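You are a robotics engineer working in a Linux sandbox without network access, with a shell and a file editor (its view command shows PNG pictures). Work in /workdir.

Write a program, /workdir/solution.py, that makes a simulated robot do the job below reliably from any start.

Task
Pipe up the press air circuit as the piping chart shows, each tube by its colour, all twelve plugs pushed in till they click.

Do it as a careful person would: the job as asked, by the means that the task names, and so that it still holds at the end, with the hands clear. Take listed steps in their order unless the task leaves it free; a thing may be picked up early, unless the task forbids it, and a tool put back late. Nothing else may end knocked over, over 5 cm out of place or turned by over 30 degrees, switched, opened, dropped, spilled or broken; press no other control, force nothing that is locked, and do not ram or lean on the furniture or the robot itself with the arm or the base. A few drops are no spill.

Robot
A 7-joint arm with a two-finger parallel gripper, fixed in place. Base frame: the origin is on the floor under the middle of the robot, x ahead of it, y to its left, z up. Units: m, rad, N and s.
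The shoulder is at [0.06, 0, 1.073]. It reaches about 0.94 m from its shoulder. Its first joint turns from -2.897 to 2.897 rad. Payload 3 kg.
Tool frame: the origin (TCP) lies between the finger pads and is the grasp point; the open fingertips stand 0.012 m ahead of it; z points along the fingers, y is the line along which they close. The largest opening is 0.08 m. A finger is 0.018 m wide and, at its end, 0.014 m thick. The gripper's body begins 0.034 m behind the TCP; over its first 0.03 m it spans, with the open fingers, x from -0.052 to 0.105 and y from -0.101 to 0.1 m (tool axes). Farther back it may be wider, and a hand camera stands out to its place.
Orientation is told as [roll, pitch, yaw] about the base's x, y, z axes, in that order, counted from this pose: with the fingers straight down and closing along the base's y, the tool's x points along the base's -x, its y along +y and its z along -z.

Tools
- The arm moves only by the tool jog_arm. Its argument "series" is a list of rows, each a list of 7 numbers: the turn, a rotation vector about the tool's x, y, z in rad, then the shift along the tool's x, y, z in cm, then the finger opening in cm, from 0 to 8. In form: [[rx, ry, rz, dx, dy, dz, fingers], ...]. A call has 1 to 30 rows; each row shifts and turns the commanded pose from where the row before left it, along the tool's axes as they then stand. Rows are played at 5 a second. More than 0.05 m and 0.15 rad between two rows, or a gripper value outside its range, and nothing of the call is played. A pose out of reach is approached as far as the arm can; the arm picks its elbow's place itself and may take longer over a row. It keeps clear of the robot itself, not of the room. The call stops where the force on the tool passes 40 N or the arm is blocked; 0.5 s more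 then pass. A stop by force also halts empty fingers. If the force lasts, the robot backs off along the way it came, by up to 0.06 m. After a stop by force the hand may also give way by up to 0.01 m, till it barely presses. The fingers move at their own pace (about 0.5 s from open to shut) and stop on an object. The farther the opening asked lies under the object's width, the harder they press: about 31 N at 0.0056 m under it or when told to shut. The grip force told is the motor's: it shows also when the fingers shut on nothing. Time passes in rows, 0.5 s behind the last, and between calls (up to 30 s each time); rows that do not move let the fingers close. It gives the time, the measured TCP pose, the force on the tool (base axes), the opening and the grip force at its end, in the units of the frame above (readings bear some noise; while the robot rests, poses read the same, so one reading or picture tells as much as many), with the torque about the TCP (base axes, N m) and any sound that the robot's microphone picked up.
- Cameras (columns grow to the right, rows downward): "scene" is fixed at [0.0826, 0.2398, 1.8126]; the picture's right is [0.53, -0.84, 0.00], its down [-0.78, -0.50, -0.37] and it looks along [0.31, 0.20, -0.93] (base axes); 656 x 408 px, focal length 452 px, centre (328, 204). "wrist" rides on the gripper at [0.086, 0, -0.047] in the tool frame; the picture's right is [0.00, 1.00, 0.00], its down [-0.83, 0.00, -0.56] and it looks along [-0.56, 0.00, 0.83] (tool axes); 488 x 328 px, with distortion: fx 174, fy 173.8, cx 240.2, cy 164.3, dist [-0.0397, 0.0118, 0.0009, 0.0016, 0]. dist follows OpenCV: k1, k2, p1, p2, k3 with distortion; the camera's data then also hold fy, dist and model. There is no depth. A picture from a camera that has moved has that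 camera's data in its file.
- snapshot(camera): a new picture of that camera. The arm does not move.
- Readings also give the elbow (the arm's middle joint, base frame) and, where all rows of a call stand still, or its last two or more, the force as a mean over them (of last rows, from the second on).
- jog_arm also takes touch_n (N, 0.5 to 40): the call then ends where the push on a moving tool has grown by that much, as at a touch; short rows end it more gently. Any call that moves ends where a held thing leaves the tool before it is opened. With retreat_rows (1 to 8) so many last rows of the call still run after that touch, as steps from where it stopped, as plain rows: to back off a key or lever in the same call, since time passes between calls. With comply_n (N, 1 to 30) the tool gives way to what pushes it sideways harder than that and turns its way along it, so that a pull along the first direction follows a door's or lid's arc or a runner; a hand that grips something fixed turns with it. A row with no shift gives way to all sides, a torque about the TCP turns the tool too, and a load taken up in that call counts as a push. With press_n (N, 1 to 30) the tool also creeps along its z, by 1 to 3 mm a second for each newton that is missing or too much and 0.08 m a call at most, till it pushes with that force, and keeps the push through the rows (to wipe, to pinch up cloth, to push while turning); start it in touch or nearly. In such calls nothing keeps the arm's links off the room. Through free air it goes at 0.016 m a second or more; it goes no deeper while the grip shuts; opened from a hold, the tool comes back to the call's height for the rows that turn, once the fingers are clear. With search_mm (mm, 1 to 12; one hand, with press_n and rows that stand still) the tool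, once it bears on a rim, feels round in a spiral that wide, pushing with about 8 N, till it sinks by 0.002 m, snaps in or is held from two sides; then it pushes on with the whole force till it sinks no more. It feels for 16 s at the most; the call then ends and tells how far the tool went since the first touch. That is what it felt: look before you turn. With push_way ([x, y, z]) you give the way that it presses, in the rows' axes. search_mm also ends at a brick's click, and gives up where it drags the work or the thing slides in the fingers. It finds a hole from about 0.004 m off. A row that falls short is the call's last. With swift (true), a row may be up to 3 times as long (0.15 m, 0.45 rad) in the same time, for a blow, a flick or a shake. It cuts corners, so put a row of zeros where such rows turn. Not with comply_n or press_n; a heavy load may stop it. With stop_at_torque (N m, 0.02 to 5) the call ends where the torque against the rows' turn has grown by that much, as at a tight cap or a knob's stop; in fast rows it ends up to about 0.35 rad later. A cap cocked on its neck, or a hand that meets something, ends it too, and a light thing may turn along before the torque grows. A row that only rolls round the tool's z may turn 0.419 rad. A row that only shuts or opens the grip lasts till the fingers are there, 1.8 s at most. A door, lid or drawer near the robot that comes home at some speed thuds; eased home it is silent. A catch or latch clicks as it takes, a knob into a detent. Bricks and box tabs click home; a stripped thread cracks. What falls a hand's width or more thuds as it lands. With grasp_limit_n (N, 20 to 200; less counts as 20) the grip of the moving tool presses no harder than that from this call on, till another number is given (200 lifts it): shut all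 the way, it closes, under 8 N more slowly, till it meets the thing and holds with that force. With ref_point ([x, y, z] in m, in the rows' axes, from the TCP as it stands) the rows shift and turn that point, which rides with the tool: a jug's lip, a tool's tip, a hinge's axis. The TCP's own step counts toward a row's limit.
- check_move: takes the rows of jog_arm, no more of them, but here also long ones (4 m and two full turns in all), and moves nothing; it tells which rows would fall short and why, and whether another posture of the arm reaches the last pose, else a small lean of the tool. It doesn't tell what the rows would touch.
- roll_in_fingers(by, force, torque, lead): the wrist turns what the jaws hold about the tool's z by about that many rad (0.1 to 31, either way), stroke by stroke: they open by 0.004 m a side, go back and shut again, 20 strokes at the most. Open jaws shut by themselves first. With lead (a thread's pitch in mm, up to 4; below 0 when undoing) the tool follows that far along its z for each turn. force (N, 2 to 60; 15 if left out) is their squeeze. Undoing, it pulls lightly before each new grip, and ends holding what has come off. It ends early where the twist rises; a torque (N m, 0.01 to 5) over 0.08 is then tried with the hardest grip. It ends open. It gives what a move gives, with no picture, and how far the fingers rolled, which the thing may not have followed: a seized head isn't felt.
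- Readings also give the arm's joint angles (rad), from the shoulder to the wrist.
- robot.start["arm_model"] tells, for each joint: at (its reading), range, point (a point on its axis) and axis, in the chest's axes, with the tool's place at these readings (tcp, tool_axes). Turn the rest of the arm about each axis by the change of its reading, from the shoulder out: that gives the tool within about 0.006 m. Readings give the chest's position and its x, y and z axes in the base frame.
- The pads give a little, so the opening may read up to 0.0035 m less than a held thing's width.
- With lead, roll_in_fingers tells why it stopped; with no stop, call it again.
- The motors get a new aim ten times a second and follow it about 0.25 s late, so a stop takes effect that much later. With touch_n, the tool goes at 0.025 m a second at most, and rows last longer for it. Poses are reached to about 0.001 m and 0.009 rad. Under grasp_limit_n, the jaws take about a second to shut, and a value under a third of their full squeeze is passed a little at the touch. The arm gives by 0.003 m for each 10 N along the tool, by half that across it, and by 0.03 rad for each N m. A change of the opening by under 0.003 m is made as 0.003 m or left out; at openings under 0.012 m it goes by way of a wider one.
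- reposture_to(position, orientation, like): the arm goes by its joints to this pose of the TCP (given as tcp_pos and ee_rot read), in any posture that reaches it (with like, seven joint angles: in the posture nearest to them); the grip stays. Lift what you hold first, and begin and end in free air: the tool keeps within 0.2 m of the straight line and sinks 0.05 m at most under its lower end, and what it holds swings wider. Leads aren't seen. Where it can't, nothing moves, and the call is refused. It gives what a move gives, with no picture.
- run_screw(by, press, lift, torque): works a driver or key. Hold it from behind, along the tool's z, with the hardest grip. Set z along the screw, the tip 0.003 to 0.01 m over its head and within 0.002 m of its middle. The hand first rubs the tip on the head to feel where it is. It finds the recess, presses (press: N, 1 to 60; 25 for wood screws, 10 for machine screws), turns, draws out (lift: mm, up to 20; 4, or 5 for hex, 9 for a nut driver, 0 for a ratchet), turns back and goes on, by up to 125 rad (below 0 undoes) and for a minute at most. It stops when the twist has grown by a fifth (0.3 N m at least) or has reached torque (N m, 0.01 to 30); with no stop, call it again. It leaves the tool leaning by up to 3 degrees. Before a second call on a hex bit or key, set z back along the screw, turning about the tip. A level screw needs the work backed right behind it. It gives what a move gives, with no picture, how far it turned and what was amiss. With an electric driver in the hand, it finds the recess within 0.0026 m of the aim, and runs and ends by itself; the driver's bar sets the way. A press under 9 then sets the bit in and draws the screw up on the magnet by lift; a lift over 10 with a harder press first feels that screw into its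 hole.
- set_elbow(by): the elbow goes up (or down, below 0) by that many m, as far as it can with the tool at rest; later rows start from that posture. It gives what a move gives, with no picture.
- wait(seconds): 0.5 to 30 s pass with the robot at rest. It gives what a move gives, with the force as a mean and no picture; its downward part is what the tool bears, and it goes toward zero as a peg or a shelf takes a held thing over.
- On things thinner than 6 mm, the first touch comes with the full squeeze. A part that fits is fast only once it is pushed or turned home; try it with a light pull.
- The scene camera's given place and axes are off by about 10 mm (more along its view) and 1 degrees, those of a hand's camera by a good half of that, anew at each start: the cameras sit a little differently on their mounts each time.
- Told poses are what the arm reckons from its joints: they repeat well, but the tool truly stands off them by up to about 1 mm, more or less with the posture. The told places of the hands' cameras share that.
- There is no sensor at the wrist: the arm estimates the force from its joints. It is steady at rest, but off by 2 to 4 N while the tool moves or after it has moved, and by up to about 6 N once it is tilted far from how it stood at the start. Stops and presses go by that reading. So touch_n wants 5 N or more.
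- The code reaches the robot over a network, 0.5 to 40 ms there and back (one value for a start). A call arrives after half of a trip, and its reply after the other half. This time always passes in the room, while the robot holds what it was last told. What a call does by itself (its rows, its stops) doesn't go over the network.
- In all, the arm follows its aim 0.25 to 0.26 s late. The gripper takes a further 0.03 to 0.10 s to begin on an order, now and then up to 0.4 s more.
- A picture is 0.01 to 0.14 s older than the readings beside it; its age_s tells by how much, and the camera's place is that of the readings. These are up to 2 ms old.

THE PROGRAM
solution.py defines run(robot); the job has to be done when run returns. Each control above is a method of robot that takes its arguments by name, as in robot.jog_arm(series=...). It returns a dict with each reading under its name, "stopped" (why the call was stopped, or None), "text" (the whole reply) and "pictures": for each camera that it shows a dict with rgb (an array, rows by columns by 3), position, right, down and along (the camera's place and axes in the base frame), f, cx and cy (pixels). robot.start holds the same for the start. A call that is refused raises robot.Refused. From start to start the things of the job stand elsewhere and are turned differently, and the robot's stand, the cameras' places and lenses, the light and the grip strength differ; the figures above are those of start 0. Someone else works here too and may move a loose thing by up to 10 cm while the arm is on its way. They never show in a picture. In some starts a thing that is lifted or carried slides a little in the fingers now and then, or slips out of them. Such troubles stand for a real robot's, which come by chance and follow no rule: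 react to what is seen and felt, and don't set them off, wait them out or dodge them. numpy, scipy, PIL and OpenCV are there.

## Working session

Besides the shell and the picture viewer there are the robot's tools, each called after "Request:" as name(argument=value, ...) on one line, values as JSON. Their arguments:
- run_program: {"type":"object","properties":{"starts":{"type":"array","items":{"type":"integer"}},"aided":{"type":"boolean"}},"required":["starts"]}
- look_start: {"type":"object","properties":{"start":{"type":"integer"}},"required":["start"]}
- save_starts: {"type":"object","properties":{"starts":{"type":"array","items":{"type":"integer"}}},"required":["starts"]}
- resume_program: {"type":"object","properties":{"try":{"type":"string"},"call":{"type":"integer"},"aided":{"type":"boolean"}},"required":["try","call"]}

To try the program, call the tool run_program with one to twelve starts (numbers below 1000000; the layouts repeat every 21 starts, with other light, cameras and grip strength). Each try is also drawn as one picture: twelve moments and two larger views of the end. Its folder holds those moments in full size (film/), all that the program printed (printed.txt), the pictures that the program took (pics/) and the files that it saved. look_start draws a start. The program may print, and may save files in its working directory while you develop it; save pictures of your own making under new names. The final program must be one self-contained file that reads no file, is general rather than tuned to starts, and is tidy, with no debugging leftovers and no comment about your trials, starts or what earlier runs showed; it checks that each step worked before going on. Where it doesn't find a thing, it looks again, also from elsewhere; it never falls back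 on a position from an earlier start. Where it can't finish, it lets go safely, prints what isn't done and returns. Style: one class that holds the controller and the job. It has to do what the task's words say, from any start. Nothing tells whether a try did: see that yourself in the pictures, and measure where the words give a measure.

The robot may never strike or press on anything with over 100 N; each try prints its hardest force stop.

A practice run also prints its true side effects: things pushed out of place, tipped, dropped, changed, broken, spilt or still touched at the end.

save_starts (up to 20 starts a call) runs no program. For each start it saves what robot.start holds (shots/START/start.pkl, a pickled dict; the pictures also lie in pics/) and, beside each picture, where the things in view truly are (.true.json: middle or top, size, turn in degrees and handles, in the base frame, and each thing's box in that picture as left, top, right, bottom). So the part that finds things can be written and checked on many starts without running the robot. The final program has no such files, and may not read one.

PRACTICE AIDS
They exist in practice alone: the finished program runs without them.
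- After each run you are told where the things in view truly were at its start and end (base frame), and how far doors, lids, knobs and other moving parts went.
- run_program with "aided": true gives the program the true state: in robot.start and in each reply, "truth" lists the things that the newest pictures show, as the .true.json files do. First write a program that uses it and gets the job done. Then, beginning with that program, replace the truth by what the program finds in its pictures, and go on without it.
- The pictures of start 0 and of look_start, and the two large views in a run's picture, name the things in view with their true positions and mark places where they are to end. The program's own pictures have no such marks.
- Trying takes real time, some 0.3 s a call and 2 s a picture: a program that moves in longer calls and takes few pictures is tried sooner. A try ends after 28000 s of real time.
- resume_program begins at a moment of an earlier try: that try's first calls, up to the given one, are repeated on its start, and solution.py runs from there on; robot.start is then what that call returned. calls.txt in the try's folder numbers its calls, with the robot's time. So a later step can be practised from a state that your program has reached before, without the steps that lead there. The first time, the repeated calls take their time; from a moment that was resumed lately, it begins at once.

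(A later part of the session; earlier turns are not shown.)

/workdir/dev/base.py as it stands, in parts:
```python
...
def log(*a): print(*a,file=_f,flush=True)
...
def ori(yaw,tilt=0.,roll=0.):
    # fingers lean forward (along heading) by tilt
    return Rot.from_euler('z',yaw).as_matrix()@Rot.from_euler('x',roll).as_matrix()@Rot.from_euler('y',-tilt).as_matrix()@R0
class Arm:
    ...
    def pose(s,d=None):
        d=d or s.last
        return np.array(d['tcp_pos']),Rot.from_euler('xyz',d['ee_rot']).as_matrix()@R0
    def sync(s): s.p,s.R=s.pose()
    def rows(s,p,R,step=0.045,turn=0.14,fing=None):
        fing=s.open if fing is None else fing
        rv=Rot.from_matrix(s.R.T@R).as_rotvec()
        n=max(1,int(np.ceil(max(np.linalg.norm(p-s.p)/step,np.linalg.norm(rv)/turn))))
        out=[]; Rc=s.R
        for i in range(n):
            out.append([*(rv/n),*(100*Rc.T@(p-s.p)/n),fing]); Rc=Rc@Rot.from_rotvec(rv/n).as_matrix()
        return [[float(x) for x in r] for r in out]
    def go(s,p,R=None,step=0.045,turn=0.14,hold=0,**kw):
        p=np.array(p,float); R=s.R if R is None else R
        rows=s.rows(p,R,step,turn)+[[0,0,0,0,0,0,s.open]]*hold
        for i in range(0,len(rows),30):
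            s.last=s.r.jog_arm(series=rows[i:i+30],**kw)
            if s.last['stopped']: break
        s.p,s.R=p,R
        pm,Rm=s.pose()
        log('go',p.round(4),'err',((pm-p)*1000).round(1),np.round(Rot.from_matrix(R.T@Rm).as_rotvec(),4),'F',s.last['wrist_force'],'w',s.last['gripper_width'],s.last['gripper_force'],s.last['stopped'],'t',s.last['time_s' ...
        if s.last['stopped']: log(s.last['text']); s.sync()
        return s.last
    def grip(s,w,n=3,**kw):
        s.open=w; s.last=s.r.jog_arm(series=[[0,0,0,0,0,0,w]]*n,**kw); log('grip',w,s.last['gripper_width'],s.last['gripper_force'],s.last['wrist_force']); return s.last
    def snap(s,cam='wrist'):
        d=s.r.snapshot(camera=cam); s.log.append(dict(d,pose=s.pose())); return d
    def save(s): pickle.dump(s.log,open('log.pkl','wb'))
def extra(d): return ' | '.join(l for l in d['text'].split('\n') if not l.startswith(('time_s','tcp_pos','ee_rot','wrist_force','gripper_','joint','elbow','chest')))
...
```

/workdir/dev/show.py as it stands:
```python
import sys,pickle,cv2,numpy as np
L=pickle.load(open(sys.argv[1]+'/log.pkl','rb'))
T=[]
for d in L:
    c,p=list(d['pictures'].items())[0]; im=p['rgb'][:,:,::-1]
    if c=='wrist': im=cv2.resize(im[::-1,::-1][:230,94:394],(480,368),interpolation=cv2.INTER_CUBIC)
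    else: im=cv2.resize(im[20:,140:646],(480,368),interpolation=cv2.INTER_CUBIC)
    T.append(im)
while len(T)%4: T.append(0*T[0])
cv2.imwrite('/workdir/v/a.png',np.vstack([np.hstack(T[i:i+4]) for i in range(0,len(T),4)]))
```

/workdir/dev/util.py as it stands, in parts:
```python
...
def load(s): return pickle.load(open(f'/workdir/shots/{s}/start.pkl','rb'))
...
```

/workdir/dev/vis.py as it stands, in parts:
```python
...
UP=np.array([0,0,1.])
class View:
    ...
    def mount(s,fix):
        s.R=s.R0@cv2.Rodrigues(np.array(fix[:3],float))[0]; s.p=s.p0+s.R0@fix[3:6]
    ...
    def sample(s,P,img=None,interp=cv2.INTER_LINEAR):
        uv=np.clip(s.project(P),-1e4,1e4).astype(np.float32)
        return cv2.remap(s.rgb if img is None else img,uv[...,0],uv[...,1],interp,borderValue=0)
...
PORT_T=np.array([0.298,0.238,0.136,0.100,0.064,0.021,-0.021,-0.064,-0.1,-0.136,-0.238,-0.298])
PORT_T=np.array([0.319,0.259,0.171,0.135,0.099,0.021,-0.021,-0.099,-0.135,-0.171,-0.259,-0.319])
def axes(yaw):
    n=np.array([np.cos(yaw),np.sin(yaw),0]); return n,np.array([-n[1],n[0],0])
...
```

View /workdir/v/a.png

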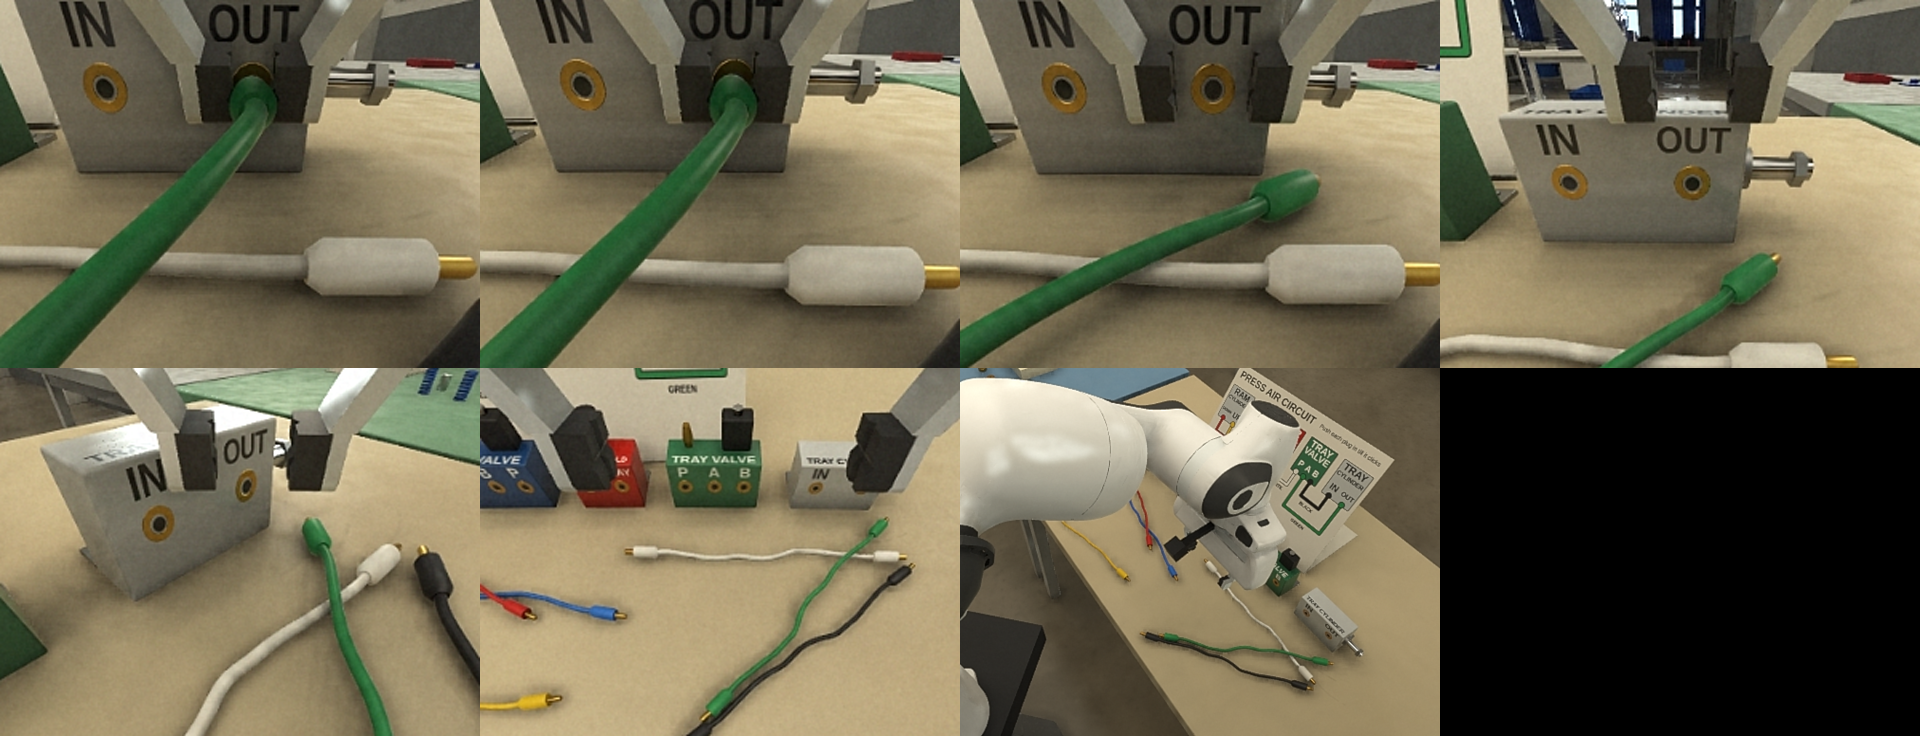

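```bash
cd /workdir; cat >> dev/base.py <<'E'
def path(a,pts,R=None,**kw):
    R=a.R if R is None else R; rows=[]
    for p in pts:
        rows+=a.rows(p,R); a.p,a.R=np.array(p),R
    a.last=a.r.jog_arm(series=rows,**kw)
    if a.last['stopped']: log(a.last['stopped']); a.sync()
    return a.last
E
cat > solution.py <<'E'
import sys,os,time
sys.path.insert(0,'/workdir/dev')
from base import *
from vis import *
def run(robot):
    a=Arm(robot); a.open=0
    fix,o,yaw=pickle.load(open('/workdir/dev/cal10.pkl','rb')); n,t=axes(yaw); tilt=0.3
    R=ori(yaw,tilt); P=o+PORT_T[11]*t
    off=-(0.7548-0.747)/np.cos(tilt)*R[:,2]
    F=np.array([t,n,UP]); rng=np.random.default_rng(0)
    def rep(): log('RES',(F@(a.p-off-P)*1000).round(1),(F@(a.pose()[0]-off-P)*1000).round(1),(F@a.last['wrist_force']).round(1),a.last['gripper_width'],extra(a.last)[30:],[k for k in a.last if 'sound' in k or 'hear' in k])
    shapes={'plain':[(0,-6,0),(0,-6,0),(0,-3,0),(0,0,0)],
      'diag':[(4,-8,4),(4,-8,4),(0,-4,0),(0,-2,0),(0,0,0)],
      'diag_slow':[(4,-8,4),(4,-8,4),(2,-6,2),(0,-4,0),(0,-4,0),(0,-3,0),(0,-2,0),(0,-1,0),(0,0,0)],
      'dither':[(3,-6,3),(3,-6,3),(-2,-6,-2),(-2,-6,-2),(1,-6,1),(1,-6,1),(0,-6,0),(0,-3,0),(0,0,0)],
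      'long':[(0,-20,0),(0,-20,0),(0,-10,0),(0,-5,0),(0,0,0)]}
    for k in [11,6]:
      P=o+PORT_T[k]*t
      a.go(P+off-0.045*n,R)
      for name,sh in shapes.items():
        E=[]
        for i in range(7):
            Q=P+off-0.030*n+0.001*(rng.uniform(-1.5,1.5)*t+rng.uniform(-1.5,1.5)*UP)
            path(a,[Q+0.001*np.array(s)@F for s in sh],R)
            E.append(F@(a.pose()[0]-Q)*1000)
        log('RES',k,name,np.mean(E,0).round(2),np.std(E,0).round(2))
    P=o+PORT_T[11]*t; a.go(P+off-0.045*n,R)
    want=np.array([0.1,-1.4]); c=want.copy()
    for i in range(10):
        Q=P+off-0.0225*n+0.001*(c[0]*t+c[1]*UP)
        path(a,[a.p-0.004*n]+[Q+0.001*np.array(s)@F for s in [(4,-10,4),(4,-10,4),(0,-6,0),(0,-4,0),(0,-2,0),(0,0,0)]],R); rep()
        x=F@(a.pose()[0]-off-P)*1000
        if x[1]>-24.4: break
        c+=want-x[[0,2]]
    for i in range(14):
        a.go(a.p+0.0015*n); rep()
        if np.array(a.last['wrist_force'])@n<-30: break
    a.snap()
    for i in range(10):
        a.go(a.p-0.002*n); rep()
        if np.array(a.last['wrist_force'])@n>3: break
    a.grip(2.4); a.snap()
    a.go(a.pose()[0]+0.04*UP,R); a.snap()
    a.go(P-0.05*n+0.05*t+0.04*UP,ori(yaw-0.8,0.1)); a.snap()
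    a.go(o-0.2*n-0.15*t+0.2*UP,ori(yaw,-0.25)); a.grip(8); a.snap(); a.snap('scene')
    a.save()
E
```

```text
(no output)
```

Request:
resume_program(try="runs/006_start10", call=47)

```text
start 10: the program ran to its end; ended at 196 s after 100 calls; force stops 0; side effects: none; picture: runs/009_start10/film.png
truly, at the start (base frame, m): yellow air tube middle [0.178, 0.462, 0.744]; yellow plug middle [0.054, 0.552, 0.747], turned -127.0 degrees; yellow plug middle [0.302, 0.371, 0.747], turned 54.0 degrees; blue air tube middle [0.321, 0.526, 0.744]; blue plug middle [0.233, 0.651, 0.747], turned 35.0 degrees; blue plug middle [0.409, 0.4, 0.747], turned -147.0 degrees; red air tube middle [0.287, 0.618, 0.745]; red plug middle [0.232, 0.761, 0.747], turned -158.0 degrees; red plug middle [0.34, 0.474, 0.747], turned 2.0 degrees; green air tube middle [0.464, 0.273, 0.744]; green plug middle [0.362, 0.388, 0.747], turned 45.0 degrees; green plug middle [0.555, 0.15, 0.747], turned -161.0 degrees; black air tube middle [0.552, 0.201, 0.748]; black plug middle [0.4, 0.22, 0.747], turned -92.0 degrees; black plug middle [0.704, 0.176, 0.747], turned 76.0 degrees; white air tube middle [0.595, 0.328, 0.744]
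truly, at the end (base frame, m): yellow air tube middle [0.178, 0.462, 0.744]; yellow plug middle [0.302, 0.371, 0.747], turned 54.0 degrees; blue air tube middle [0.321, 0.526, 0.744]; blue plug middle [0.233, 0.651, 0.747], turned 35.0 degrees; blue plug middle [0.409, 0.4, 0.747], turned -147.0 degrees; red air tube middle [0.287, 0.618, 0.745]; red plug middle [0.232, 0.761, 0.747], turned -158.0 degrees; red plug middle [0.34, 0.474, 0.747], turned 2.0 degrees; green air tube middle [0.597, 0.224, 0.757]; green plug middle [0.729, 0.291, 0.776], turned -41.0 degrees; green plug middle [0.448, 0.203, 0.747], turned -90.0 degrees; black air tube middle [0.51, 0.191, 0.745]; black plug middle [0.357, 0.185, 0.742], turned 101.0 degrees; black plug middle [0.663, 0.201, 0.748], turned -77.0 degrees; white air tube middle [0.595, 0.328, 0.744]; white plug middle [0.488, 0.438, 0.747], turned 45.0 degrees
```

```bash
cd /workdir; grep RES runs/009_start10/dbg.txt | cut -c1-200;  python3 dev/show.py runs/009_start10
```

```text
RES 11 plain [ 0.33  0.69 -0.49] [0.32 0.38 0.23]
RES 11 diag [ 0.23  0.79 -0.68] [0.13 0.29 0.21]
RES 11 diag_slow [ 0.33  1.23 -0.75] [0.13 0.29 0.13]
RES 11 dither [ 0.3   1.74 -0.75] [0.25 0.39 0.34]
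RES 11 long [ 0.27  2.38 -1.31] [0.15 0.25 0.18]
RES 6 plain [ 0.45  2.07 -1.23] [0.45 0.21 0.27]
RES 6 diag [ 0.49  1.93 -1.63] [0.28 0.32 0.23]
RES 6 diag_slow [ 0.68  2.39 -1.24] [0.28 0.32 0.27]
RES 6 dither [ 0.46  3.01 -1.29] [0.19 0.3  0.22]
RES 6 long [ 0.5   3.34 -1.59] [0.13 0.03 0.24]
RES [  0.1 -22.5  -1.4] [  1.  -25.9  -3.1] [  5.8 -32.7   9.9] 0.0124  []
RES [ -0.8 -22.5   0.3] [  0.2 -19.7  -1.4] [  1.9 -13.5   2.5] 0.0124  []
RES [ -0.8 -21.    0.3] [  0.3 -19.2  -1.3] [  1.1 -16.    3.1] 0.0127  []
RES [ -0.8 -19.5   0.3] [  0.  -18.8  -1. ] [  2.4 -18.8   4. ] 0.0127  []
RES [ -0.8 -18.    0.3] [  0.2 -17.9  -1.2] [  2.7 -20.9   4.5] 0.0127 ] []
RES [ -0.8 -16.5   0.3] [  0.2 -15.4  -1.1] [  2.4 -18.4   4.3] 0.0127  []
RES [ -0.8 -15.    0.3] [  0.1 -13.9  -1.1] [  2.6 -19.    5.1] 0.0127  | heard: snap ['heard']
RES [ -0.8 -13.5   0.3] [  0.1 -13.9  -1.1] [  3.5 -24.3   6.5] 0.0127  []
RES [ -0.8 -12.    0.3] [  0.1 -13.9  -1. ] [  3.9 -28.2   6.7] 0.0127  []
RES [ -0.8 -10.5   0.3] [  0.1 -13.9  -1.1] [  5.2 -31.7   7.6] 0.0127  []
RES [ -0.8 -12.5   0.3] [  0.1 -13.9  -1.1] [  4.9 -27.8   6.7] 0.0127  []
RES [ -0.8 -14.5   0.3] [  0.1 -13.9  -1.1] [  3.  -19.7   4.7] 0.0127  []
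RES [ -0.8 -16.5   0.3] [  0.1 -13.9  -1.2] [  1.4 -11.9   3.4] 0.0127  []
RES [ -0.8 -18.5   0.3] [  0.2 -14.   -1.2] [ 1.4 -7.6  2.4] 0.0127 ] []
RES [ -0.8 -20.5   0.3] [  0.2 -14.   -1.2] [-0.4  0.1  1. ] 0.0127 ] []
RES [ -0.8 -22.5   0.3] [  0.2 -14.   -1.3] [-0.3  4.2  0.3] 0.0127 ] []
```

View /workdir/v/a.png

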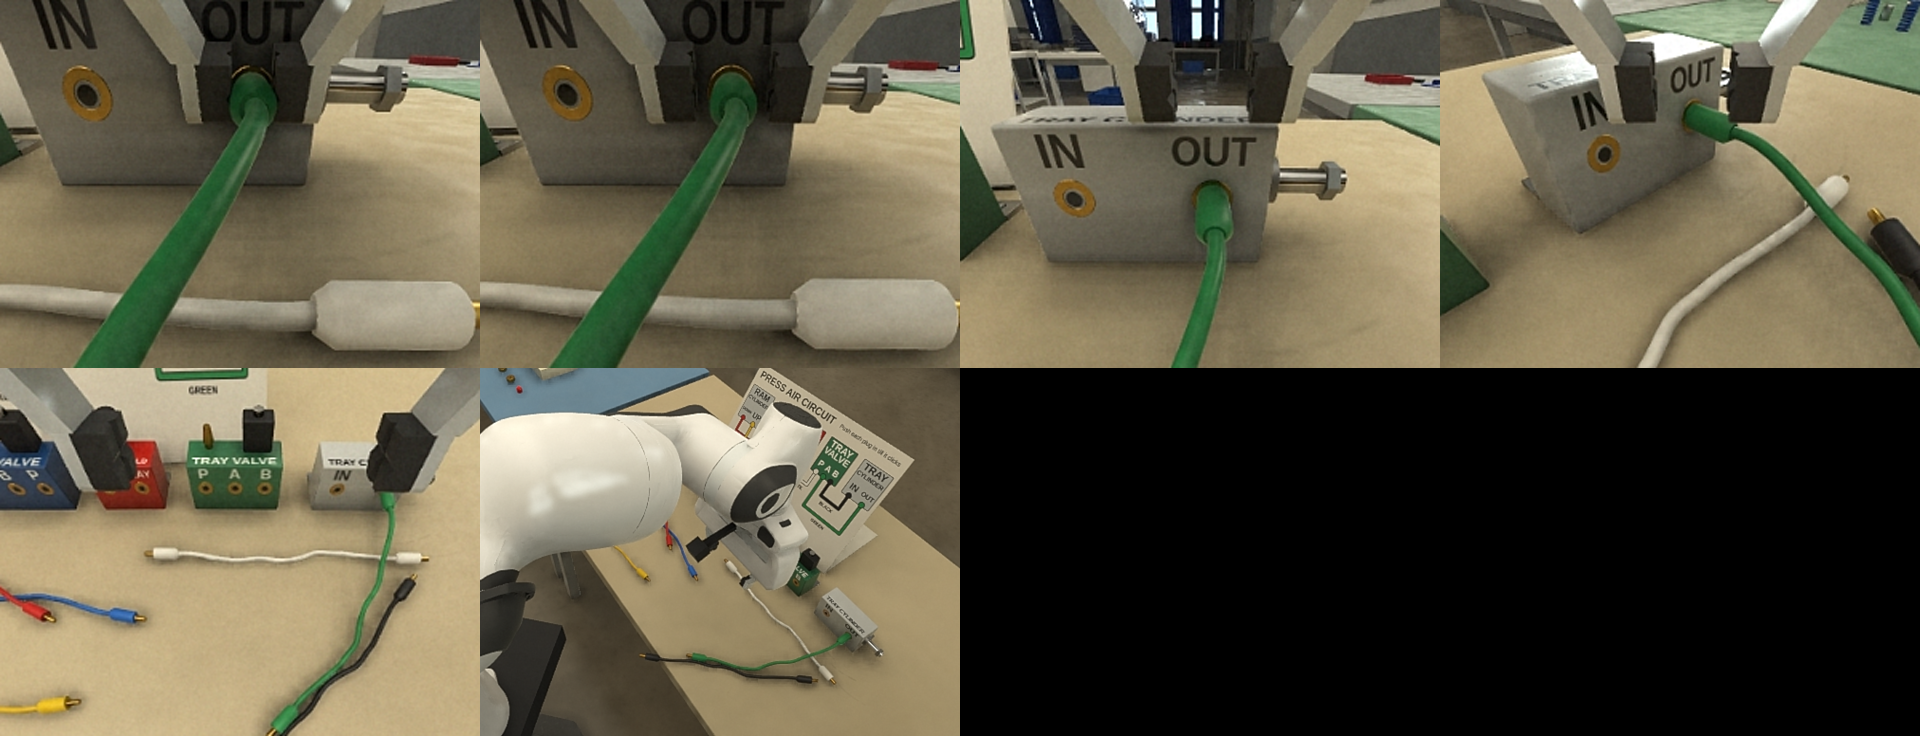

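```bash
cd /workdir; cat > t.py <<'E'
from dev.vis import *
import pickle,time
np.set_printoptions(suppress=True,linewidth=200,precision=2)
C=pickle.load(open('dev/cal.pkl','rb')); ims=[]
for s in [0,1,4,8,13,18]:
    L=pickle.load(open(f'runs/004_start{s}/log.pkl','rb'))
    fix,o,yaw,_,_=C[s]; n,t=axes(yaw)
    W=[View(d['pictures']['wrist'],fix) for d in L[11:14]]
    a,b=np.meshgrid(np.arange(0.6,-0.6,-0.00125),np.arange(0.03,-0.42,-0.00125))
    P=o+a[...,None]*t+b[...,None]*n; P[...,2]=0.745
    S=np.array([v.sample(P) for v in W]); k=np.array([np.linalg.norm(P-v.p,axis=2) for v in W]).argmin(0)
    im=np.take_along_axis(S,k[None,...,None],0)[0]
    ims.append(im[...,::-1].astype(np.uint8))
    tab=np.median(im[60:250,200:760].reshape(-1,3),0); print(s,'table',tab)
    T={(x['name'],tuple(x['centre'])) for d in L for x in d['truth'] if 'plug' in x['name']}
    out={}
    for nm,c in sorted(T):
        c=np.array(c); v=min(W,key=lambda v:np.linalg.norm(v.p-c)); col=v.sample(c[None,None])[0,0]
        out.setdefault(nm[:-5],col/tab)
    print('  ',' '.join(f'{k} {v}' for k,v in out.items()))
cv2.imwrite('v/a.png',np.vstack([np.hstack(ims[i:i+2]) for i in (0,2,4)]))
E
python3 t.py
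```

```text
0 table [187.64 173.   133.91]
   black [0.37 0.39 0.47] blue [0.33 0.64 1.35] green [0.32 0.76 0.55] red [1.11 0.37 0.41] yellow [1.3  1.23 0.5 ]
1 table [174.06 159.02 123.47]
   black [0.35 0.37 0.44] blue [0.37 0.73 1.53] green [0.37 0.91 0.68] red [1.08 0.39 0.43] yellow [1.18 1.07 0.37]
4 table [168.06 146.37 109.02]
   black [0.36 0.39 0.48] blue [0.36 0.72 1.52] green [0.33 0.83 0.6 ] red [1.06 0.35 0.41] yellow [1.28 1.17 0.35]
8 table [175.49 157.18 119.13]
   black [0.31 0.33 0.39] blue [0.36 0.7  1.47] green [0.29 0.81 0.57] red [1.07 0.34 0.37] yellow [1.26 1.17 0.42]
13 table [164.21 152.66 125.66]
   black [0.33 0.36 0.44] blue [0.38 0.73 1.5 ] green [0.39 0.9  0.68] red [1.04 0.38 0.43] yellow [1.32 1.21 0.4 ]
18 table [221.   187.19 141.05]
   black [0.32 0.35 0.41] blue [0.43 0.8  1.63] green [0.37 0.87 0.64] red [0.99 0.39 0.44] white [1.09 1.16 1.34] yellow [1.15 1.25 0.38]
```

View /workdir/v/a.png

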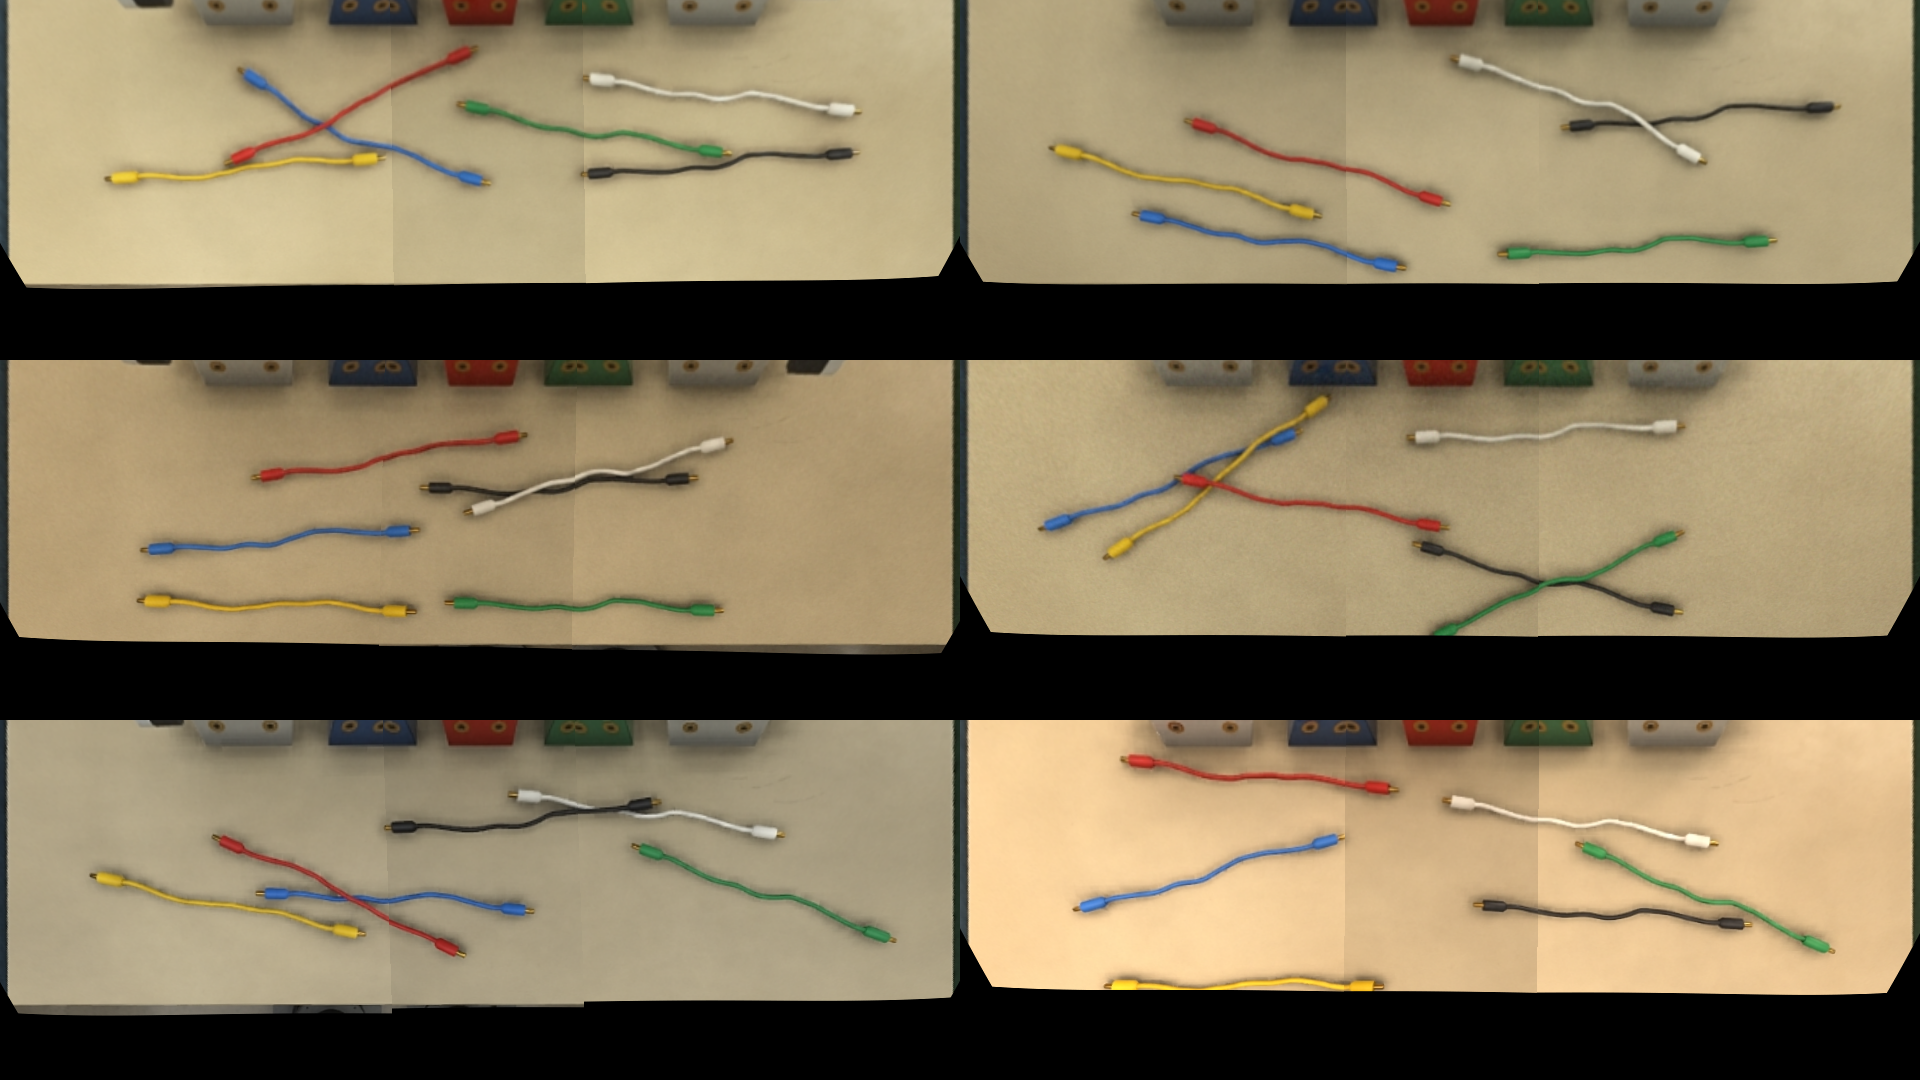

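```bash
cd /workdir; cat > main.py <<'E'
"""Pipe up the press air circuit: six coloured tubes, twelve push-in plugs.

The work is planned in a bench frame: the origin lies on the table under the middle of the row of
ports, x points into the ports, y to the left along the row and z up. A pose of the hand is
[x, y, z, heading, tilt, roll]; at heading 0 and a positive tilt the fingers lean toward the ports.
"""
from types import SimpleNamespace

import cv2
import numpy as np
from scipy import ndimage
from scipy.optimize import least_squares
from scipy.spatial import cKDTree
from scipy.spatial.transform import Rotation

COLOURS = ("red", "yellow", "blue", "green", "black", "white")
CHART = ("red", "yellow", "red", "yellow", "blue", "blue", "white", "white", "green", "black", "black", "green")

# The row of blocks; ports are listed from left to right.
BENCH_HEIGHT = 0.74
PORT_NAMES = ("ram cylinder DOWN", "ram cylinder UP", "ram valve A", "ram valve B", "ram valve P",
              "manifold RAM", "manifold TRAY", "tray valve P", "tray valve A", "tray valve B",
              "tray cylinder IN", "tray cylinder OUT")
PORT_Y = np.array([0.320, 0.260, 0.171, 0.135, 0.099, 0.021, -0.021, -0.099, -0.135, -0.171, -0.260, -0.320])
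PORT_Z = 0.036
VALVE_Y = 0.135

# A plug, measured along its axis from the front of its sleeve.
PLUG_RADIUS = 0.007
SLEEVE_RINGS = ((0.0, PLUG_RADIUS), (-0.024, PLUG_RADIUS), (-0.029, 0.004))
STEM = 0.012
GRIP_BACK = 0.0155
TUBE_SPAN = 0.29

# The hand.
SHOULDER = np.array([0.06, 0.0, 1.073])
FINGERS_DOWN = np.diag([-1.0, 1.0, -1.0])
HAND_BOXES = (((-0.032, 0.032), (-0.102, 0.102), (-0.11, -0.034)),
              ((-0.052, -0.032), (-0.03, 0.03), (-0.11, -0.049)),
              ((0.068, 0.108), (-0.025, 0.025), (-0.075, -0.034)))
HAND_POINTS = np.array([[x, y, z] for bx, by, bz in HAND_BOXES
                        for x in bx for y in np.linspace(*by, 5) for z in np.linspace(*bz, 4)])
FINGER_THICK = 0.014
WRIST_TURN = np.radians([-108.0, 198.0])
WORK_TILT = 0.33
JAW = 0.022
TRAVEL_Z = 0.12
HANG_Z = 0.30

UP = np.array([0.0, 0.0, 1.0])
Setback = RuntimeError


# ---------------------------------------------------------------- geometry

def direction(heading):
    return np.array([np.cos(heading), np.sin(heading), 0.0])


def sideways(heading):
    return direction(heading + np.pi / 2)


def turn_z(angle):
    return np.array([direction(angle), sideways(angle), UP]).T


def unwrap(angle, lowest):
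    return (angle - lowest) % (2 * np.pi) + lowest


def hand_axes(pose):
    return Rotation.from_euler("ZXY", [pose[3], pose[5], -pose[4]]).as_matrix() @ FINGERS_DOWN


def hand_pose(point, heading, tilt, roll=0.0):
    return np.array([*point, heading, tilt, roll], float)


def shifted(pose, shift):
    return pose + np.r_[shift, 0.0, 0.0, 0.0]


def at_height(pose, z):
    return shifted(pose, (z - pose[2]) * UP)


def tip_depth(tilt):
    """How far the lowest edge of the fingertips lies under the TCP."""
    return 0.012 * np.cos(tilt) + 0.009 * abs(np.sin(tilt))


def clears_blocks(pose):
    """Whether the hand's body stays off the blocks, their fittings and the chart behind them."""
    x, y, z = (pose[:3] + HAND_POINTS @ hand_axes(pose).T).T
    limit = np.where(z < 0.075, -0.005, np.where(z < 0.118, 0.012, 0.04 + 0.3 * z))
    return bool(np.all((x < limit) | (np.abs(y) > 0.40)))


def points_in_box(points, centre, heading, along, across):
    """How many of the points lie in a rectangle that is laid out along a heading."""
    rel = points - centre[:2]
    a, b = rel @ direction(heading)[:2], rel @ sideways(heading)[:2]
    return int(np.sum((a > along[0]) & (a < along[1]) & (np.abs(b) < across)))


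# ---------------------------------------------------------------- pictures

def make_view(picture):
    u, _, vt = np.linalg.svd(np.array([picture["right"], picture["down"], picture["along"]], float).T)
    lens = np.array([[picture["f"], 0, picture["cx"]], [0, picture.get("fy", picture["f"]), picture["cy"]], [0, 0, 1.0]])
    return SimpleNamespace(rgb=picture["rgb"].astype(np.float32), lens=lens,
                           dist=np.array(picture.get("dist", np.zeros(5)), float),
                           told_axes=u @ vt, told_place=np.array(picture["position"], float),
                           last_row=picture["rgb"].shape[0] - 1)


def place_view(view, origin, yaw, mount):
    """Express the camera in the bench frame, corrected by how it sits on its mount."""
    back = turn_z(-yaw)
    view.axes = back @ view.told_axes @ cv2.Rodrigues(np.array(mount[:3]))[0]
    view.place = back @ (view.told_place + view.told_axes @ mount[3:] - origin)
    return view


def project(view, points):
    q = (points - view.place) @ view.axes
    x, y = np.moveaxis(np.clip(q[..., :2] / np.maximum(q[..., 2:], 1e-4), -2.5, 2.5), -1, 0)
    k1, k2, p1, p2, k3 = view.dist
    r2 = x * x + y * y
    gain = 1 + r2 * (k1 + r2 * (k2 + r2 * k3))
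    bent = np.stack([x * gain + 2 * p1 * x * y + p2 * (r2 + 2 * x * x),
                     y * gain + p1 * (r2 + 2 * y * y) + 2 * p2 * x * y], -1)
    return bent * np.diag(view.lens)[:2] + view.lens[:2, 2]


def cast(view, pixels, axis, value):
    """Where the rays through the pixels meet the plane on which one coordinate has that value."""
    flat = cv2.undistortPoints(np.array(pixels, float).reshape(-1, 1, 2), view.lens, view.dist).reshape(-1, 2)
    rays = np.c_[flat, np.ones(len(flat))] @ view.axes.T
    return view.place + rays * ((value - view.place[axis]) / rays[:, axis])[:, None]


def sample(view, points):
    """The colours seen at a grid of points, and which of them show in the picture short of the fingers."""
    u, v = np.moveaxis(project(view, points).astype(np.float32), -1, 0)
    seen = (u >= 0) & (u <= view.rgb.shape[1] - 1) & (v >= 0) & (v <= view.last_row)
    return cv2.remap(view.rgb, u, v, cv2.INTER_LINEAR), seen


def level_grid(xs, ys, z, cell):
    x, y = np.meshgrid(np.arange(*xs, cell), np.arange(*ys, cell), indexing="ij")
    return np.stack([x, y, np.full_like(x, z)], -1)


def block_masks(rgb):
    """Pixels painted like the blue valve, the red manifold and the green valve."""
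    r, g, b = np.moveaxis(rgb + 8, -1, 0)
    return (b > 1.25 * r) & (b > 1.1 * g), (r > 1.8 * g) & (r > 1.8 * b), (g > 1.15 * r) & (g > 1.12 * b)


def spot_row(view, shoulder):
    """A rough place and heading of the row, from its three coloured blocks; None if they don't show."""
    cell = 0.005
    grid = level_grid((shoulder[0] - 1.1, shoulder[0] + 1.1), (shoulder[1] - 1.1, shoulder[1] + 1.1), 0.055, cell)
    blue, red, green = (cv2.blur(m.astype(np.float32), (9, 9)) for m in block_masks(sample(view, grid)[0]))
    cells = np.argwhere((red > 0.2) & (np.linalg.norm(grid[..., :2] - shoulder[:2], axis=2) < 0.92))
    best = (0.45, None)
    for heading in np.radians(np.arange(0, 360, 3)) if len(cells) else ():
        def share(paint, x, y):
            step = (x * direction(heading) + y * sideways(heading))[:2] / cell
            return ndimage.map_coordinates(paint, (cells + step).T, order=1)
        score = np.cbrt(share(red, 0, 0) * np.prod(
            [sum(share(paint, 0, side * VALVE_Y + dy) for dy in (-0.03, 0, 0.03)) / 3
             * (1 - share(paint, -0.09, side * VALVE_Y)) for paint, side in ((blue, 1), (green, -1))], 0))
        if score.max() > best[0]:
            best = (score.max(), (grid[tuple(cells[score.argmax()])] * [1, 1, 0] - 0.02 * direction(heading), heading))
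    return best[1]


def find_rings(view, span):
    """The pixels at the middles of the brass port rings, sought on the plane of the blocks' faces."""
    cell = 0.0005
    y, z = np.meshgrid(np.arange(-0.42, 0.42, cell), np.arange(PORT_Z - span, PORT_Z + span, cell))
    r, g, b = cv2.split(sample(view, np.stack([np.zeros_like(y), y, z], -1))[0])
    brass = np.clip((np.minimum(r, 1.4 * g) - 1.25 * b) / (r + 15), 0, 0.5)
    dx, dy = np.meshgrid(np.arange(-24, 25), np.arange(-24, 25))
    radius = np.hypot(dx, dy) * cell

    def band_mean(image, inner, outer):
        band = ((radius >= inner) & (radius <= outer)).astype(np.float32)
        return cv2.filter2D(image, -1, band / band.sum())

    score = (np.clip(band_mean(brass, 0.0045, 0.007) - band_mean(brass, 0.0095, 0.012), 0, 1)
             * np.clip(1 - band_mean(r, 0, 0.0022) / (band_mean(r, 0.0045, 0.007) + 1), 0, 1))
    rim = (radius > 0.0048) & (radius < 0.006)
    found = []
    for row, col in np.argwhere((score == ndimage.maximum_filter(score, 25)) & (score > 0.015)):
        middle = np.array([col, row], float)
        for _ in range(6):
            patch = cv2.getRectSubPix(r, radius.shape, tuple(middle))
            dark = np.clip(0.85 * np.median(patch[rim]) - patch, 0, None) * (radius < 0.005)
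            middle += np.array([np.sum(dark * dx), np.sum(dark * dy)]) / (dark.sum() + 1e-6)
        around = cv2.getRectSubPix(brass, radius.shape, tuple(middle))[rim]
        if np.hypot(*(middle - [col, row])) < 4 and np.percentile(around, 10) > 0.4 * np.median(around):
            found.append((score[row, col], 0.0, y[0, 0] + middle[0] * cell, z[0, 0] + middle[1] * cell))
    if len(found) < 3:
        return np.zeros((0, 2))
    found = np.array(found)
    return project(view, found[found[:, 0] > 0.35 * np.sort(found[:, 0])[-3], 1:])


def match_row(view):
    """The middle and heading of the row from the pattern of its rings; None if too few of them fit."""
    pixels = find_rings(view, 0.07)
    if len(pixels) < 8:
        return None
    rings = cast(view, pixels, 2, PORT_Z)[:, :2] @ [1, 1j]
    first, second = np.triu_indices(len(PORT_Y), 3)
    best = (7.0, None)
    for p in rings:
        for q in rings:
            for a, scale in zip(first, (p - q) / (PORT_Y[first] - PORT_Y[second])):
                if abs(abs(scale) - 1) < 0.08 and abs(np.angle(scale / 1j)) < 0.35:
                    middle = p - scale * PORT_Y[a]
                    miss = np.abs((middle + scale * PORT_Y)[:, None] - rings).min(1)
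                    score = np.clip(1 - (miss / 0.008) ** 2, 0, 1).sum()
                    if score > best[0]:
                        best = (score, (np.array([middle.real, middle.imag, 0.0]), np.angle(scale / 1j)))
    return best[1]


def tube_masks(view, grid, edge):
    """For each colour, the cells of a level grid that show it, judged against the table round them."""
    rgb, seen = sample(view, grid)
    behind = view.place[0] + (grid[..., 0] - view.place[0]) * view.place[2] / (view.place[2] - grid[..., 2])
    seen &= behind < -0.002
    table = seen & (behind > edge + 0.004)
    step = max(1, round(0.004 / (grid[1, 0, 0] - grid[0, 0, 0])))
    if not table[::step, ::step].any():
        return {name: np.zeros_like(seen) for name in (*COLOURS, "brass")}
    nearest = ndimage.distance_transform_edt(~table[::step, ::step], return_distances=False, return_indices=True)
    ground = ndimage.median_filter(rgb[::step, ::step][tuple(nearest)], (13, 13, 1), mode="mirror")
    ground = cv2.resize(cv2.blur(ground, (3, 3)), rgb.shape[1::-1])
    r, g, b = np.moveaxis(np.log((rgb + 6) / (ground + 6)), -1, 0)
    warm, cool, light = r - g, b - g, (r + g + b) / 3
    gold = (cool < -0.42) & (np.abs(warm) < 0.45)
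    masks = {"red": (warm > 0.36) & (cool > -0.35), "blue": (cool - warm > 0.55) & (cool > 0.17),
             "green": (warm < -0.28) & (cool < 0.1), "yellow": gold & (g > -0.22) & (warm < 0.16)}
    masks["brass"] = gold & ~masks["yellow"]
    plain = table & ~np.any(list(masks.values()), 0)
    masks["black"] = plain & (light < -0.58)
    masks["white"] = plain & (cool - 0.5 * warm > 0.10) & (light > -0.02 + 0.5 * np.maximum(cool - warm - 0.35, 0))
    return {name: mask & seen for name, mask in masks.items()}


def drop_specks(mask, least):
    _, labels, stats, _ = cv2.connectedComponentsWithStats(mask.astype(np.uint8))
    return mask & (stats[:, cv2.CC_STAT_AREA] >= least)[labels]


def find_plugs(mask, brass, grid):
    """The sleeves in one colour's mask, best first, each as the place of its front and its heading."""
    cell = grid[1, 0, 0] - grid[0, 0, 0]
    soft, gold = (ndimage.gaussian_filter(m.astype(np.float32), 0.001 / cell) for m in (mask, brass))
    thick = ndimage.gaussian_filter(soft, 0.004 / cell)
    headings = np.radians(np.arange(0, 360, 6))
    nudges = level_grid((-0.006, 0.0061), (-0.006, 0.0061), 0, 0.001)[..., :2].reshape(-1, 2) @ [1, 1j]
    plugs = []
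    for peak in np.argwhere((thick == ndimage.maximum_filter(thick, round(0.025 / cell))) & (thick > 0.68)):
        middles = grid[tuple(peak)][:2] @ [1, 1j] + nudges

        def share(image, alongs, acrosses):
            spots = np.add.outer(np.array(alongs), 1j * np.array(acrosses)).ravel() / 1000
            at = middles[:, None, None] + np.exp(1j * headings)[:, None] * spots - grid[0, 0, :2] @ [1, 1j]
            return ndimage.map_coordinates(image, [at.real / cell, at.imag / cell], order=1).mean(-1)

        score = (share(soft, (-10, -5, 0, 5, 10), (-4.5, 0, 4.5)) - share(soft, (-10, -5, 0, 5, 10), (-10, 10))
                 - 0.4 * share(soft, (15, -20), (-5.5, 5.5)) - 0.3 * share(soft, (28, 32), (-3, 0, 3))
                 + 0.3 * share(soft, (-17, -22, -28), (0,)) + 0.2 * share(gold, (16, 20), (0,)))
        i, j = np.unravel_index(score.argmax(), score.shape)
        front = np.array([middles[i].real, middles[i].imag, PLUG_RADIUS]) + 0.012 * direction(headings[j])
        if score.max() > 0.8 and all(np.linalg.norm(front - p.front) > 0.012 for p in plugs):
            plugs.append(SimpleNamespace(front=front, heading=headings[j], pitch=0.0, score=score.max()))
    return sorted(plugs, key=lambda p: -p.score)


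def plug_axis(plug):
    return np.cos(plug.pitch) * direction(plug.heading) + np.sin(plug.pitch) * UP


def grip_point(plug):
    return plug.front - GRIP_BACK * plug_axis(plug)


def fit_plug(plug, outlines):
    """Fit the sleeve's pose to its outlines, each given as a camera's place and points on the level plane."""
    angles = np.linspace(0, 2 * np.pi, 20, endpoint=False)[:, None]

    def posed(x):
        return SimpleNamespace(front=x[:3], heading=x[3], pitch=x[4])

    def gaps(x, eye, points):
        axis, side = plug_axis(posed(x)), sideways(x[3])
        circle = np.cos(angles) * side + np.sin(angles) * np.cross(axis, side)
        body = np.vstack([x[:3] + along * axis + radius * circle for along, radius in SLEEVE_RINGS])
        flat = (eye + (body - eye) * (eye[2] - PLUG_RADIUS) / (eye[2] - body[:, 2:]))[:, :2] @ [1, 1j]
        hull = flat[cv2.convexHull(np.float32(np.c_[flat.real, flat.imag] * 1000), returnPoints=False).ravel()]
        edges = np.roll(hull, -1) - hull
        return (-((points @ [1, 1j])[:, None] - hull) / (edges / np.abs(edges))).imag.max(1) * 1000 - x[5] * 1000

    x = np.r_[plug.front, plug.heading, plug.pitch, 0.0]
    for gate in (5.0, 2.5, 1.5):
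        near = [(eye, points[np.abs(gaps(x, eye, points)) < gate]) for eye, points in outlines]
        if min(len(points) for _, points in near) < 60:
            return None
        x = least_squares(lambda x: np.concatenate([gaps(x, *o) for o in near] + [[5 * x[4], 2000 * x[5]]]), x,
                          loss="cauchy", f_scale=gate / 4, x_scale=[1, 1, 1, 50, 50, 1], diff_step=None).x
    fitted = posed(x)
    fitted.cover = min(np.sum(np.abs(gaps(x, *o)) < 0.7) for o in outlines)
    fitted.bias = x[5]
    return fitted


# ---------------------------------------------------------------- controller and job

class PressPiping:
    """Drives the arm and does the job."""

    def __init__(self, robot):
        self.robot = robot
        self.reading = robot.start
        self.origin, self.yaw = BENCH_HEIGHT * UP, 0.0
        self.mount = np.zeros(6)
        self.opening = 0.08
        self.aim = self.pose()
        self.clicked = False
        self.edge = -0.32
        self.piping = CHART
        self.seated = set()
        self.tubes = {}
        self.failed_spots = []
        self.hole_offsets = []

    # -- the arm

    def shoulder(self):
        return turn_z(-self.yaw) @ (SHOULDER - self.origin)

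    def bearing(self, point):
        rel = point[:2] - self.shoulder()[:2]
        return np.arctan2(rel[1], rel[0])

    def pose(self):
        """The measured pose; the last joint tells which whole turn its heading is in."""
        back = turn_z(-self.yaw)
        point = back @ (np.array(self.reading["tcp_pos"]) - self.origin)
        heading, roll, lean = Rotation.from_matrix(
            back @ Rotation.from_euler("xyz", self.reading["ee_rot"]).as_matrix()).as_euler("ZXY")
        return hand_pose(point, unwrap(heading, self.bearing(point) - self.reading["joint angles"][6] - np.pi), -lean, roll)

    def wrist_heading(self, point, heading):
        return unwrap(heading, self.bearing(point) + WRIST_TURN.mean() - np.pi)

    def reaches(self, pose):
        fingers = hand_axes(pose)[:, 2]
        wrist = pose[:3] - 0.207 * fingers - self.shoulder()
        stretch = np.hypot(wrist @ fingers, np.linalg.norm(np.cross(wrist, fingers)) - 0.088)
        return 0.25 < stretch < 0.695 and WRIST_TURN[0] < pose[3] - self.bearing(pose) < WRIST_TURN[1]

    def play(self, poses, step=0.045, **options):
        """Lead the commanded pose through the poses; returns why the arm stopped, if it did."""
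        rows = []
        for goal in poses:
            start, change = self.aim, goal - self.aim
            count = max(1, int(np.ceil(max(np.linalg.norm(change[:3]) / step, np.linalg.norm(change[3:]) / 0.125))))
            for i in range(1, count + 1):
                axes, following = hand_axes(self.aim), start + change * i / count
                turn = Rotation.from_matrix(axes.T @ hand_axes(following)).as_rotvec()
                rows.append(np.r_[turn, 100 * axes.T @ (following - self.aim)[:3], 100 * self.opening].tolist())
                self.aim = following
        for i in range(0, len(rows), 30):
            self.reading = self.robot.jog_arm(series=rows[i:i + 30], **options)
            self.clicked |= any(word in str(self.reading.get("heard")) for word in ("snap", "click"))
            if self.reading["stopped"]:
                self.aim = self.pose()
                return self.reading["stopped"]
        return None

    def move(self, *poses, step=0.045):
        """Go through free air and make sure of having arrived."""
        self.aim = self.pose()
        stopped = self.play(poses, step)
        miss = self.pose() - poses[-1]
        if stopped or np.linalg.norm(miss[:3]) > 0.008 or np.abs(miss[3:]).max() > 0.06:
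            raise Setback(stopped or "the arm did not get there")

    def travel(self, goal):
        """Go up, across above everything on the table, round the robot's own column, and down."""
        start = self.pose()
        start, end = at_height(start, max(start[2], TRAVEL_Z)), at_height(goal, max(goal[2], TRAVEL_Z))
        middle = (start + end) / 2
        reach = [np.linalg.norm((p[:3] - self.shoulder())[:2]) for p in (start, middle, end)]
        outward = min(0.38, (reach[0] + reach[2]) / 2) - reach[1]
        detour = [shifted(middle, outward * direction(self.bearing(middle)))] if outward > 0.02 else []
        self.move(start, *detour, end, goal)

    def set_fingers(self, opening):
        self.opening = opening
        self.play([self.aim] * 3)
        return self.reading["gripper_width"]

    def lower(self, goal):
        """Go down gently to the goal or to the first touch; returns the pose reached."""
        for touch in (6, 9):
            self.aim = self.pose()
            if not self.play([goal], step=0.004, touch_n=touch) or self.pose()[2] < goal[2] + 0.004:
                break
        return self.pose()

    def look(self):
        view = place_view(make_view(self.robot.snapshot(camera="wrist")["pictures"]["wrist"]),
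                          self.origin, self.yaw, self.mount)
        pose = self.pose()
        view.last_row = project(view, pose[:3] + hand_axes(pose) @ [0.009, 0.0, 0.012])[1] - 4
        return view

    def look_from(self, pose):
        self.move(pose, pose)
        return self.look()

    # -- finding the row of ports

    def set_frame(self, point, heading):
        self.origin = self.origin + turn_z(self.yaw) @ point
        self.yaw = unwrap(self.yaw + heading, -np.pi)

    def rough_rows(self):
        """Guesses at the row, from the start's pictures and then from a look round."""
        def guess(picture):
            return spot_row(place_view(make_view(picture), self.origin, self.yaw, np.zeros(6)), self.shoulder())

        for camera in ("scene", "wrist"):
            yield guess(self.robot.start["pictures"][camera])
        for bearing in np.radians([45, 0, -45, -90, -45, 0, 45, 90]) :
            heading = unwrap(bearing - self.yaw, -np.pi)
            self.travel(at_height(hand_pose(self.shoulder() + 0.38 * direction(heading), heading, 0.15), 0.36))
            for camera in ("wrist", "scene"):
                yield guess(self.robot.snapshot(camera=camera)["pictures"][camera])

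    def find_row(self):
        for rough in self.rough_rows():
            if rough is None:
                continue
            self.set_frame(*rough)
            for y in (0.0, 0.06):
                self.travel(hand_pose([-0.18, y, 0.22], 0.0, 0.3))
                match = match_row(self.look())
                if match:
                    self.set_frame(*match)
                    if self.calibrate():
                        return True
                    break
        return False

    def calibrate(self):
        """Look at the rings from many sides; solve for the row's place and the camera's mount together."""
        stations = ((-0.06, 0.26, 0.10, 0.0, 0.35, 0.0), (-0.08, 0.12, 0.12, 0.7, 0.1, 0.0),
                    (-0.06, 0.10, 0.13, -0.6, 0.55, 0.0), (-0.07, 0.0, 0.13, 0.0, 0.3, 0.4),
                    (-0.06, 0.0, 0.10, 0.0, 0.0, 0.0), (-0.06, 0.0, 0.13, 0.0, 0.6, 0.0),
                    (-0.07, 0.0, 0.13, 0.0, 0.3, -0.4), (-0.06, -0.10, 0.13, 0.6, 0.55, 0.0),
                    (-0.08, -0.12, 0.12, -0.7, 0.1, 0.0), (-0.06, -0.26, 0.10, 0.0, 0.35, 0.0))
        views = [self.look()] + [self.look_from(np.array(station)) for station in stations]
        ports = np.c_[np.zeros(12), PORT_Y, np.full(12, PORT_Z)]
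        x = np.r_[self.origin, self.yaw, self.mount]
        for gate in (0.025, 0.006):
            sightings = []
            for view in views:
                pixels = find_rings(place_view(view, x[:3], x[3], x[4:]), gate + 0.015)
                if len(pixels):
                    miss = np.linalg.norm(cast(view, pixels, 0, 0.0)[:, None] - ports, axis=2)
                    sightings.append((view, ports[miss.argmin(1)][miss.min(1) < gate], pixels[miss.min(1) < gate]))
            if sum(len(pixels) for _, _, pixels in sightings) < 30:
                return False
            fit = least_squares(lambda x: np.concatenate(
                [(project(place_view(view, x[:3], x[3], x[4:]), points) - pixels).ravel()
                 for view, points, pixels in sightings]), x, loss="soft_l1", f_scale=0.5, x_scale=0.001)
            x = fit.x
        if np.median(np.abs(fit.fun)) > 0.6:
            return False
        self.origin, self.yaw, self.mount = x[:3], x[3], x[4:]
        return True

    # -- finding the tubes

    def ports_of(self, colour):
        """The right-hand port comes first: from there the wrist has room to turn the other plug round."""
        return [port for port in reversed(range(12)) if self.piping[port] == colour]

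    def open_ports(self, colour):
        return [port for port in self.ports_of(colour) if port not in self.seated]

    def survey(self):
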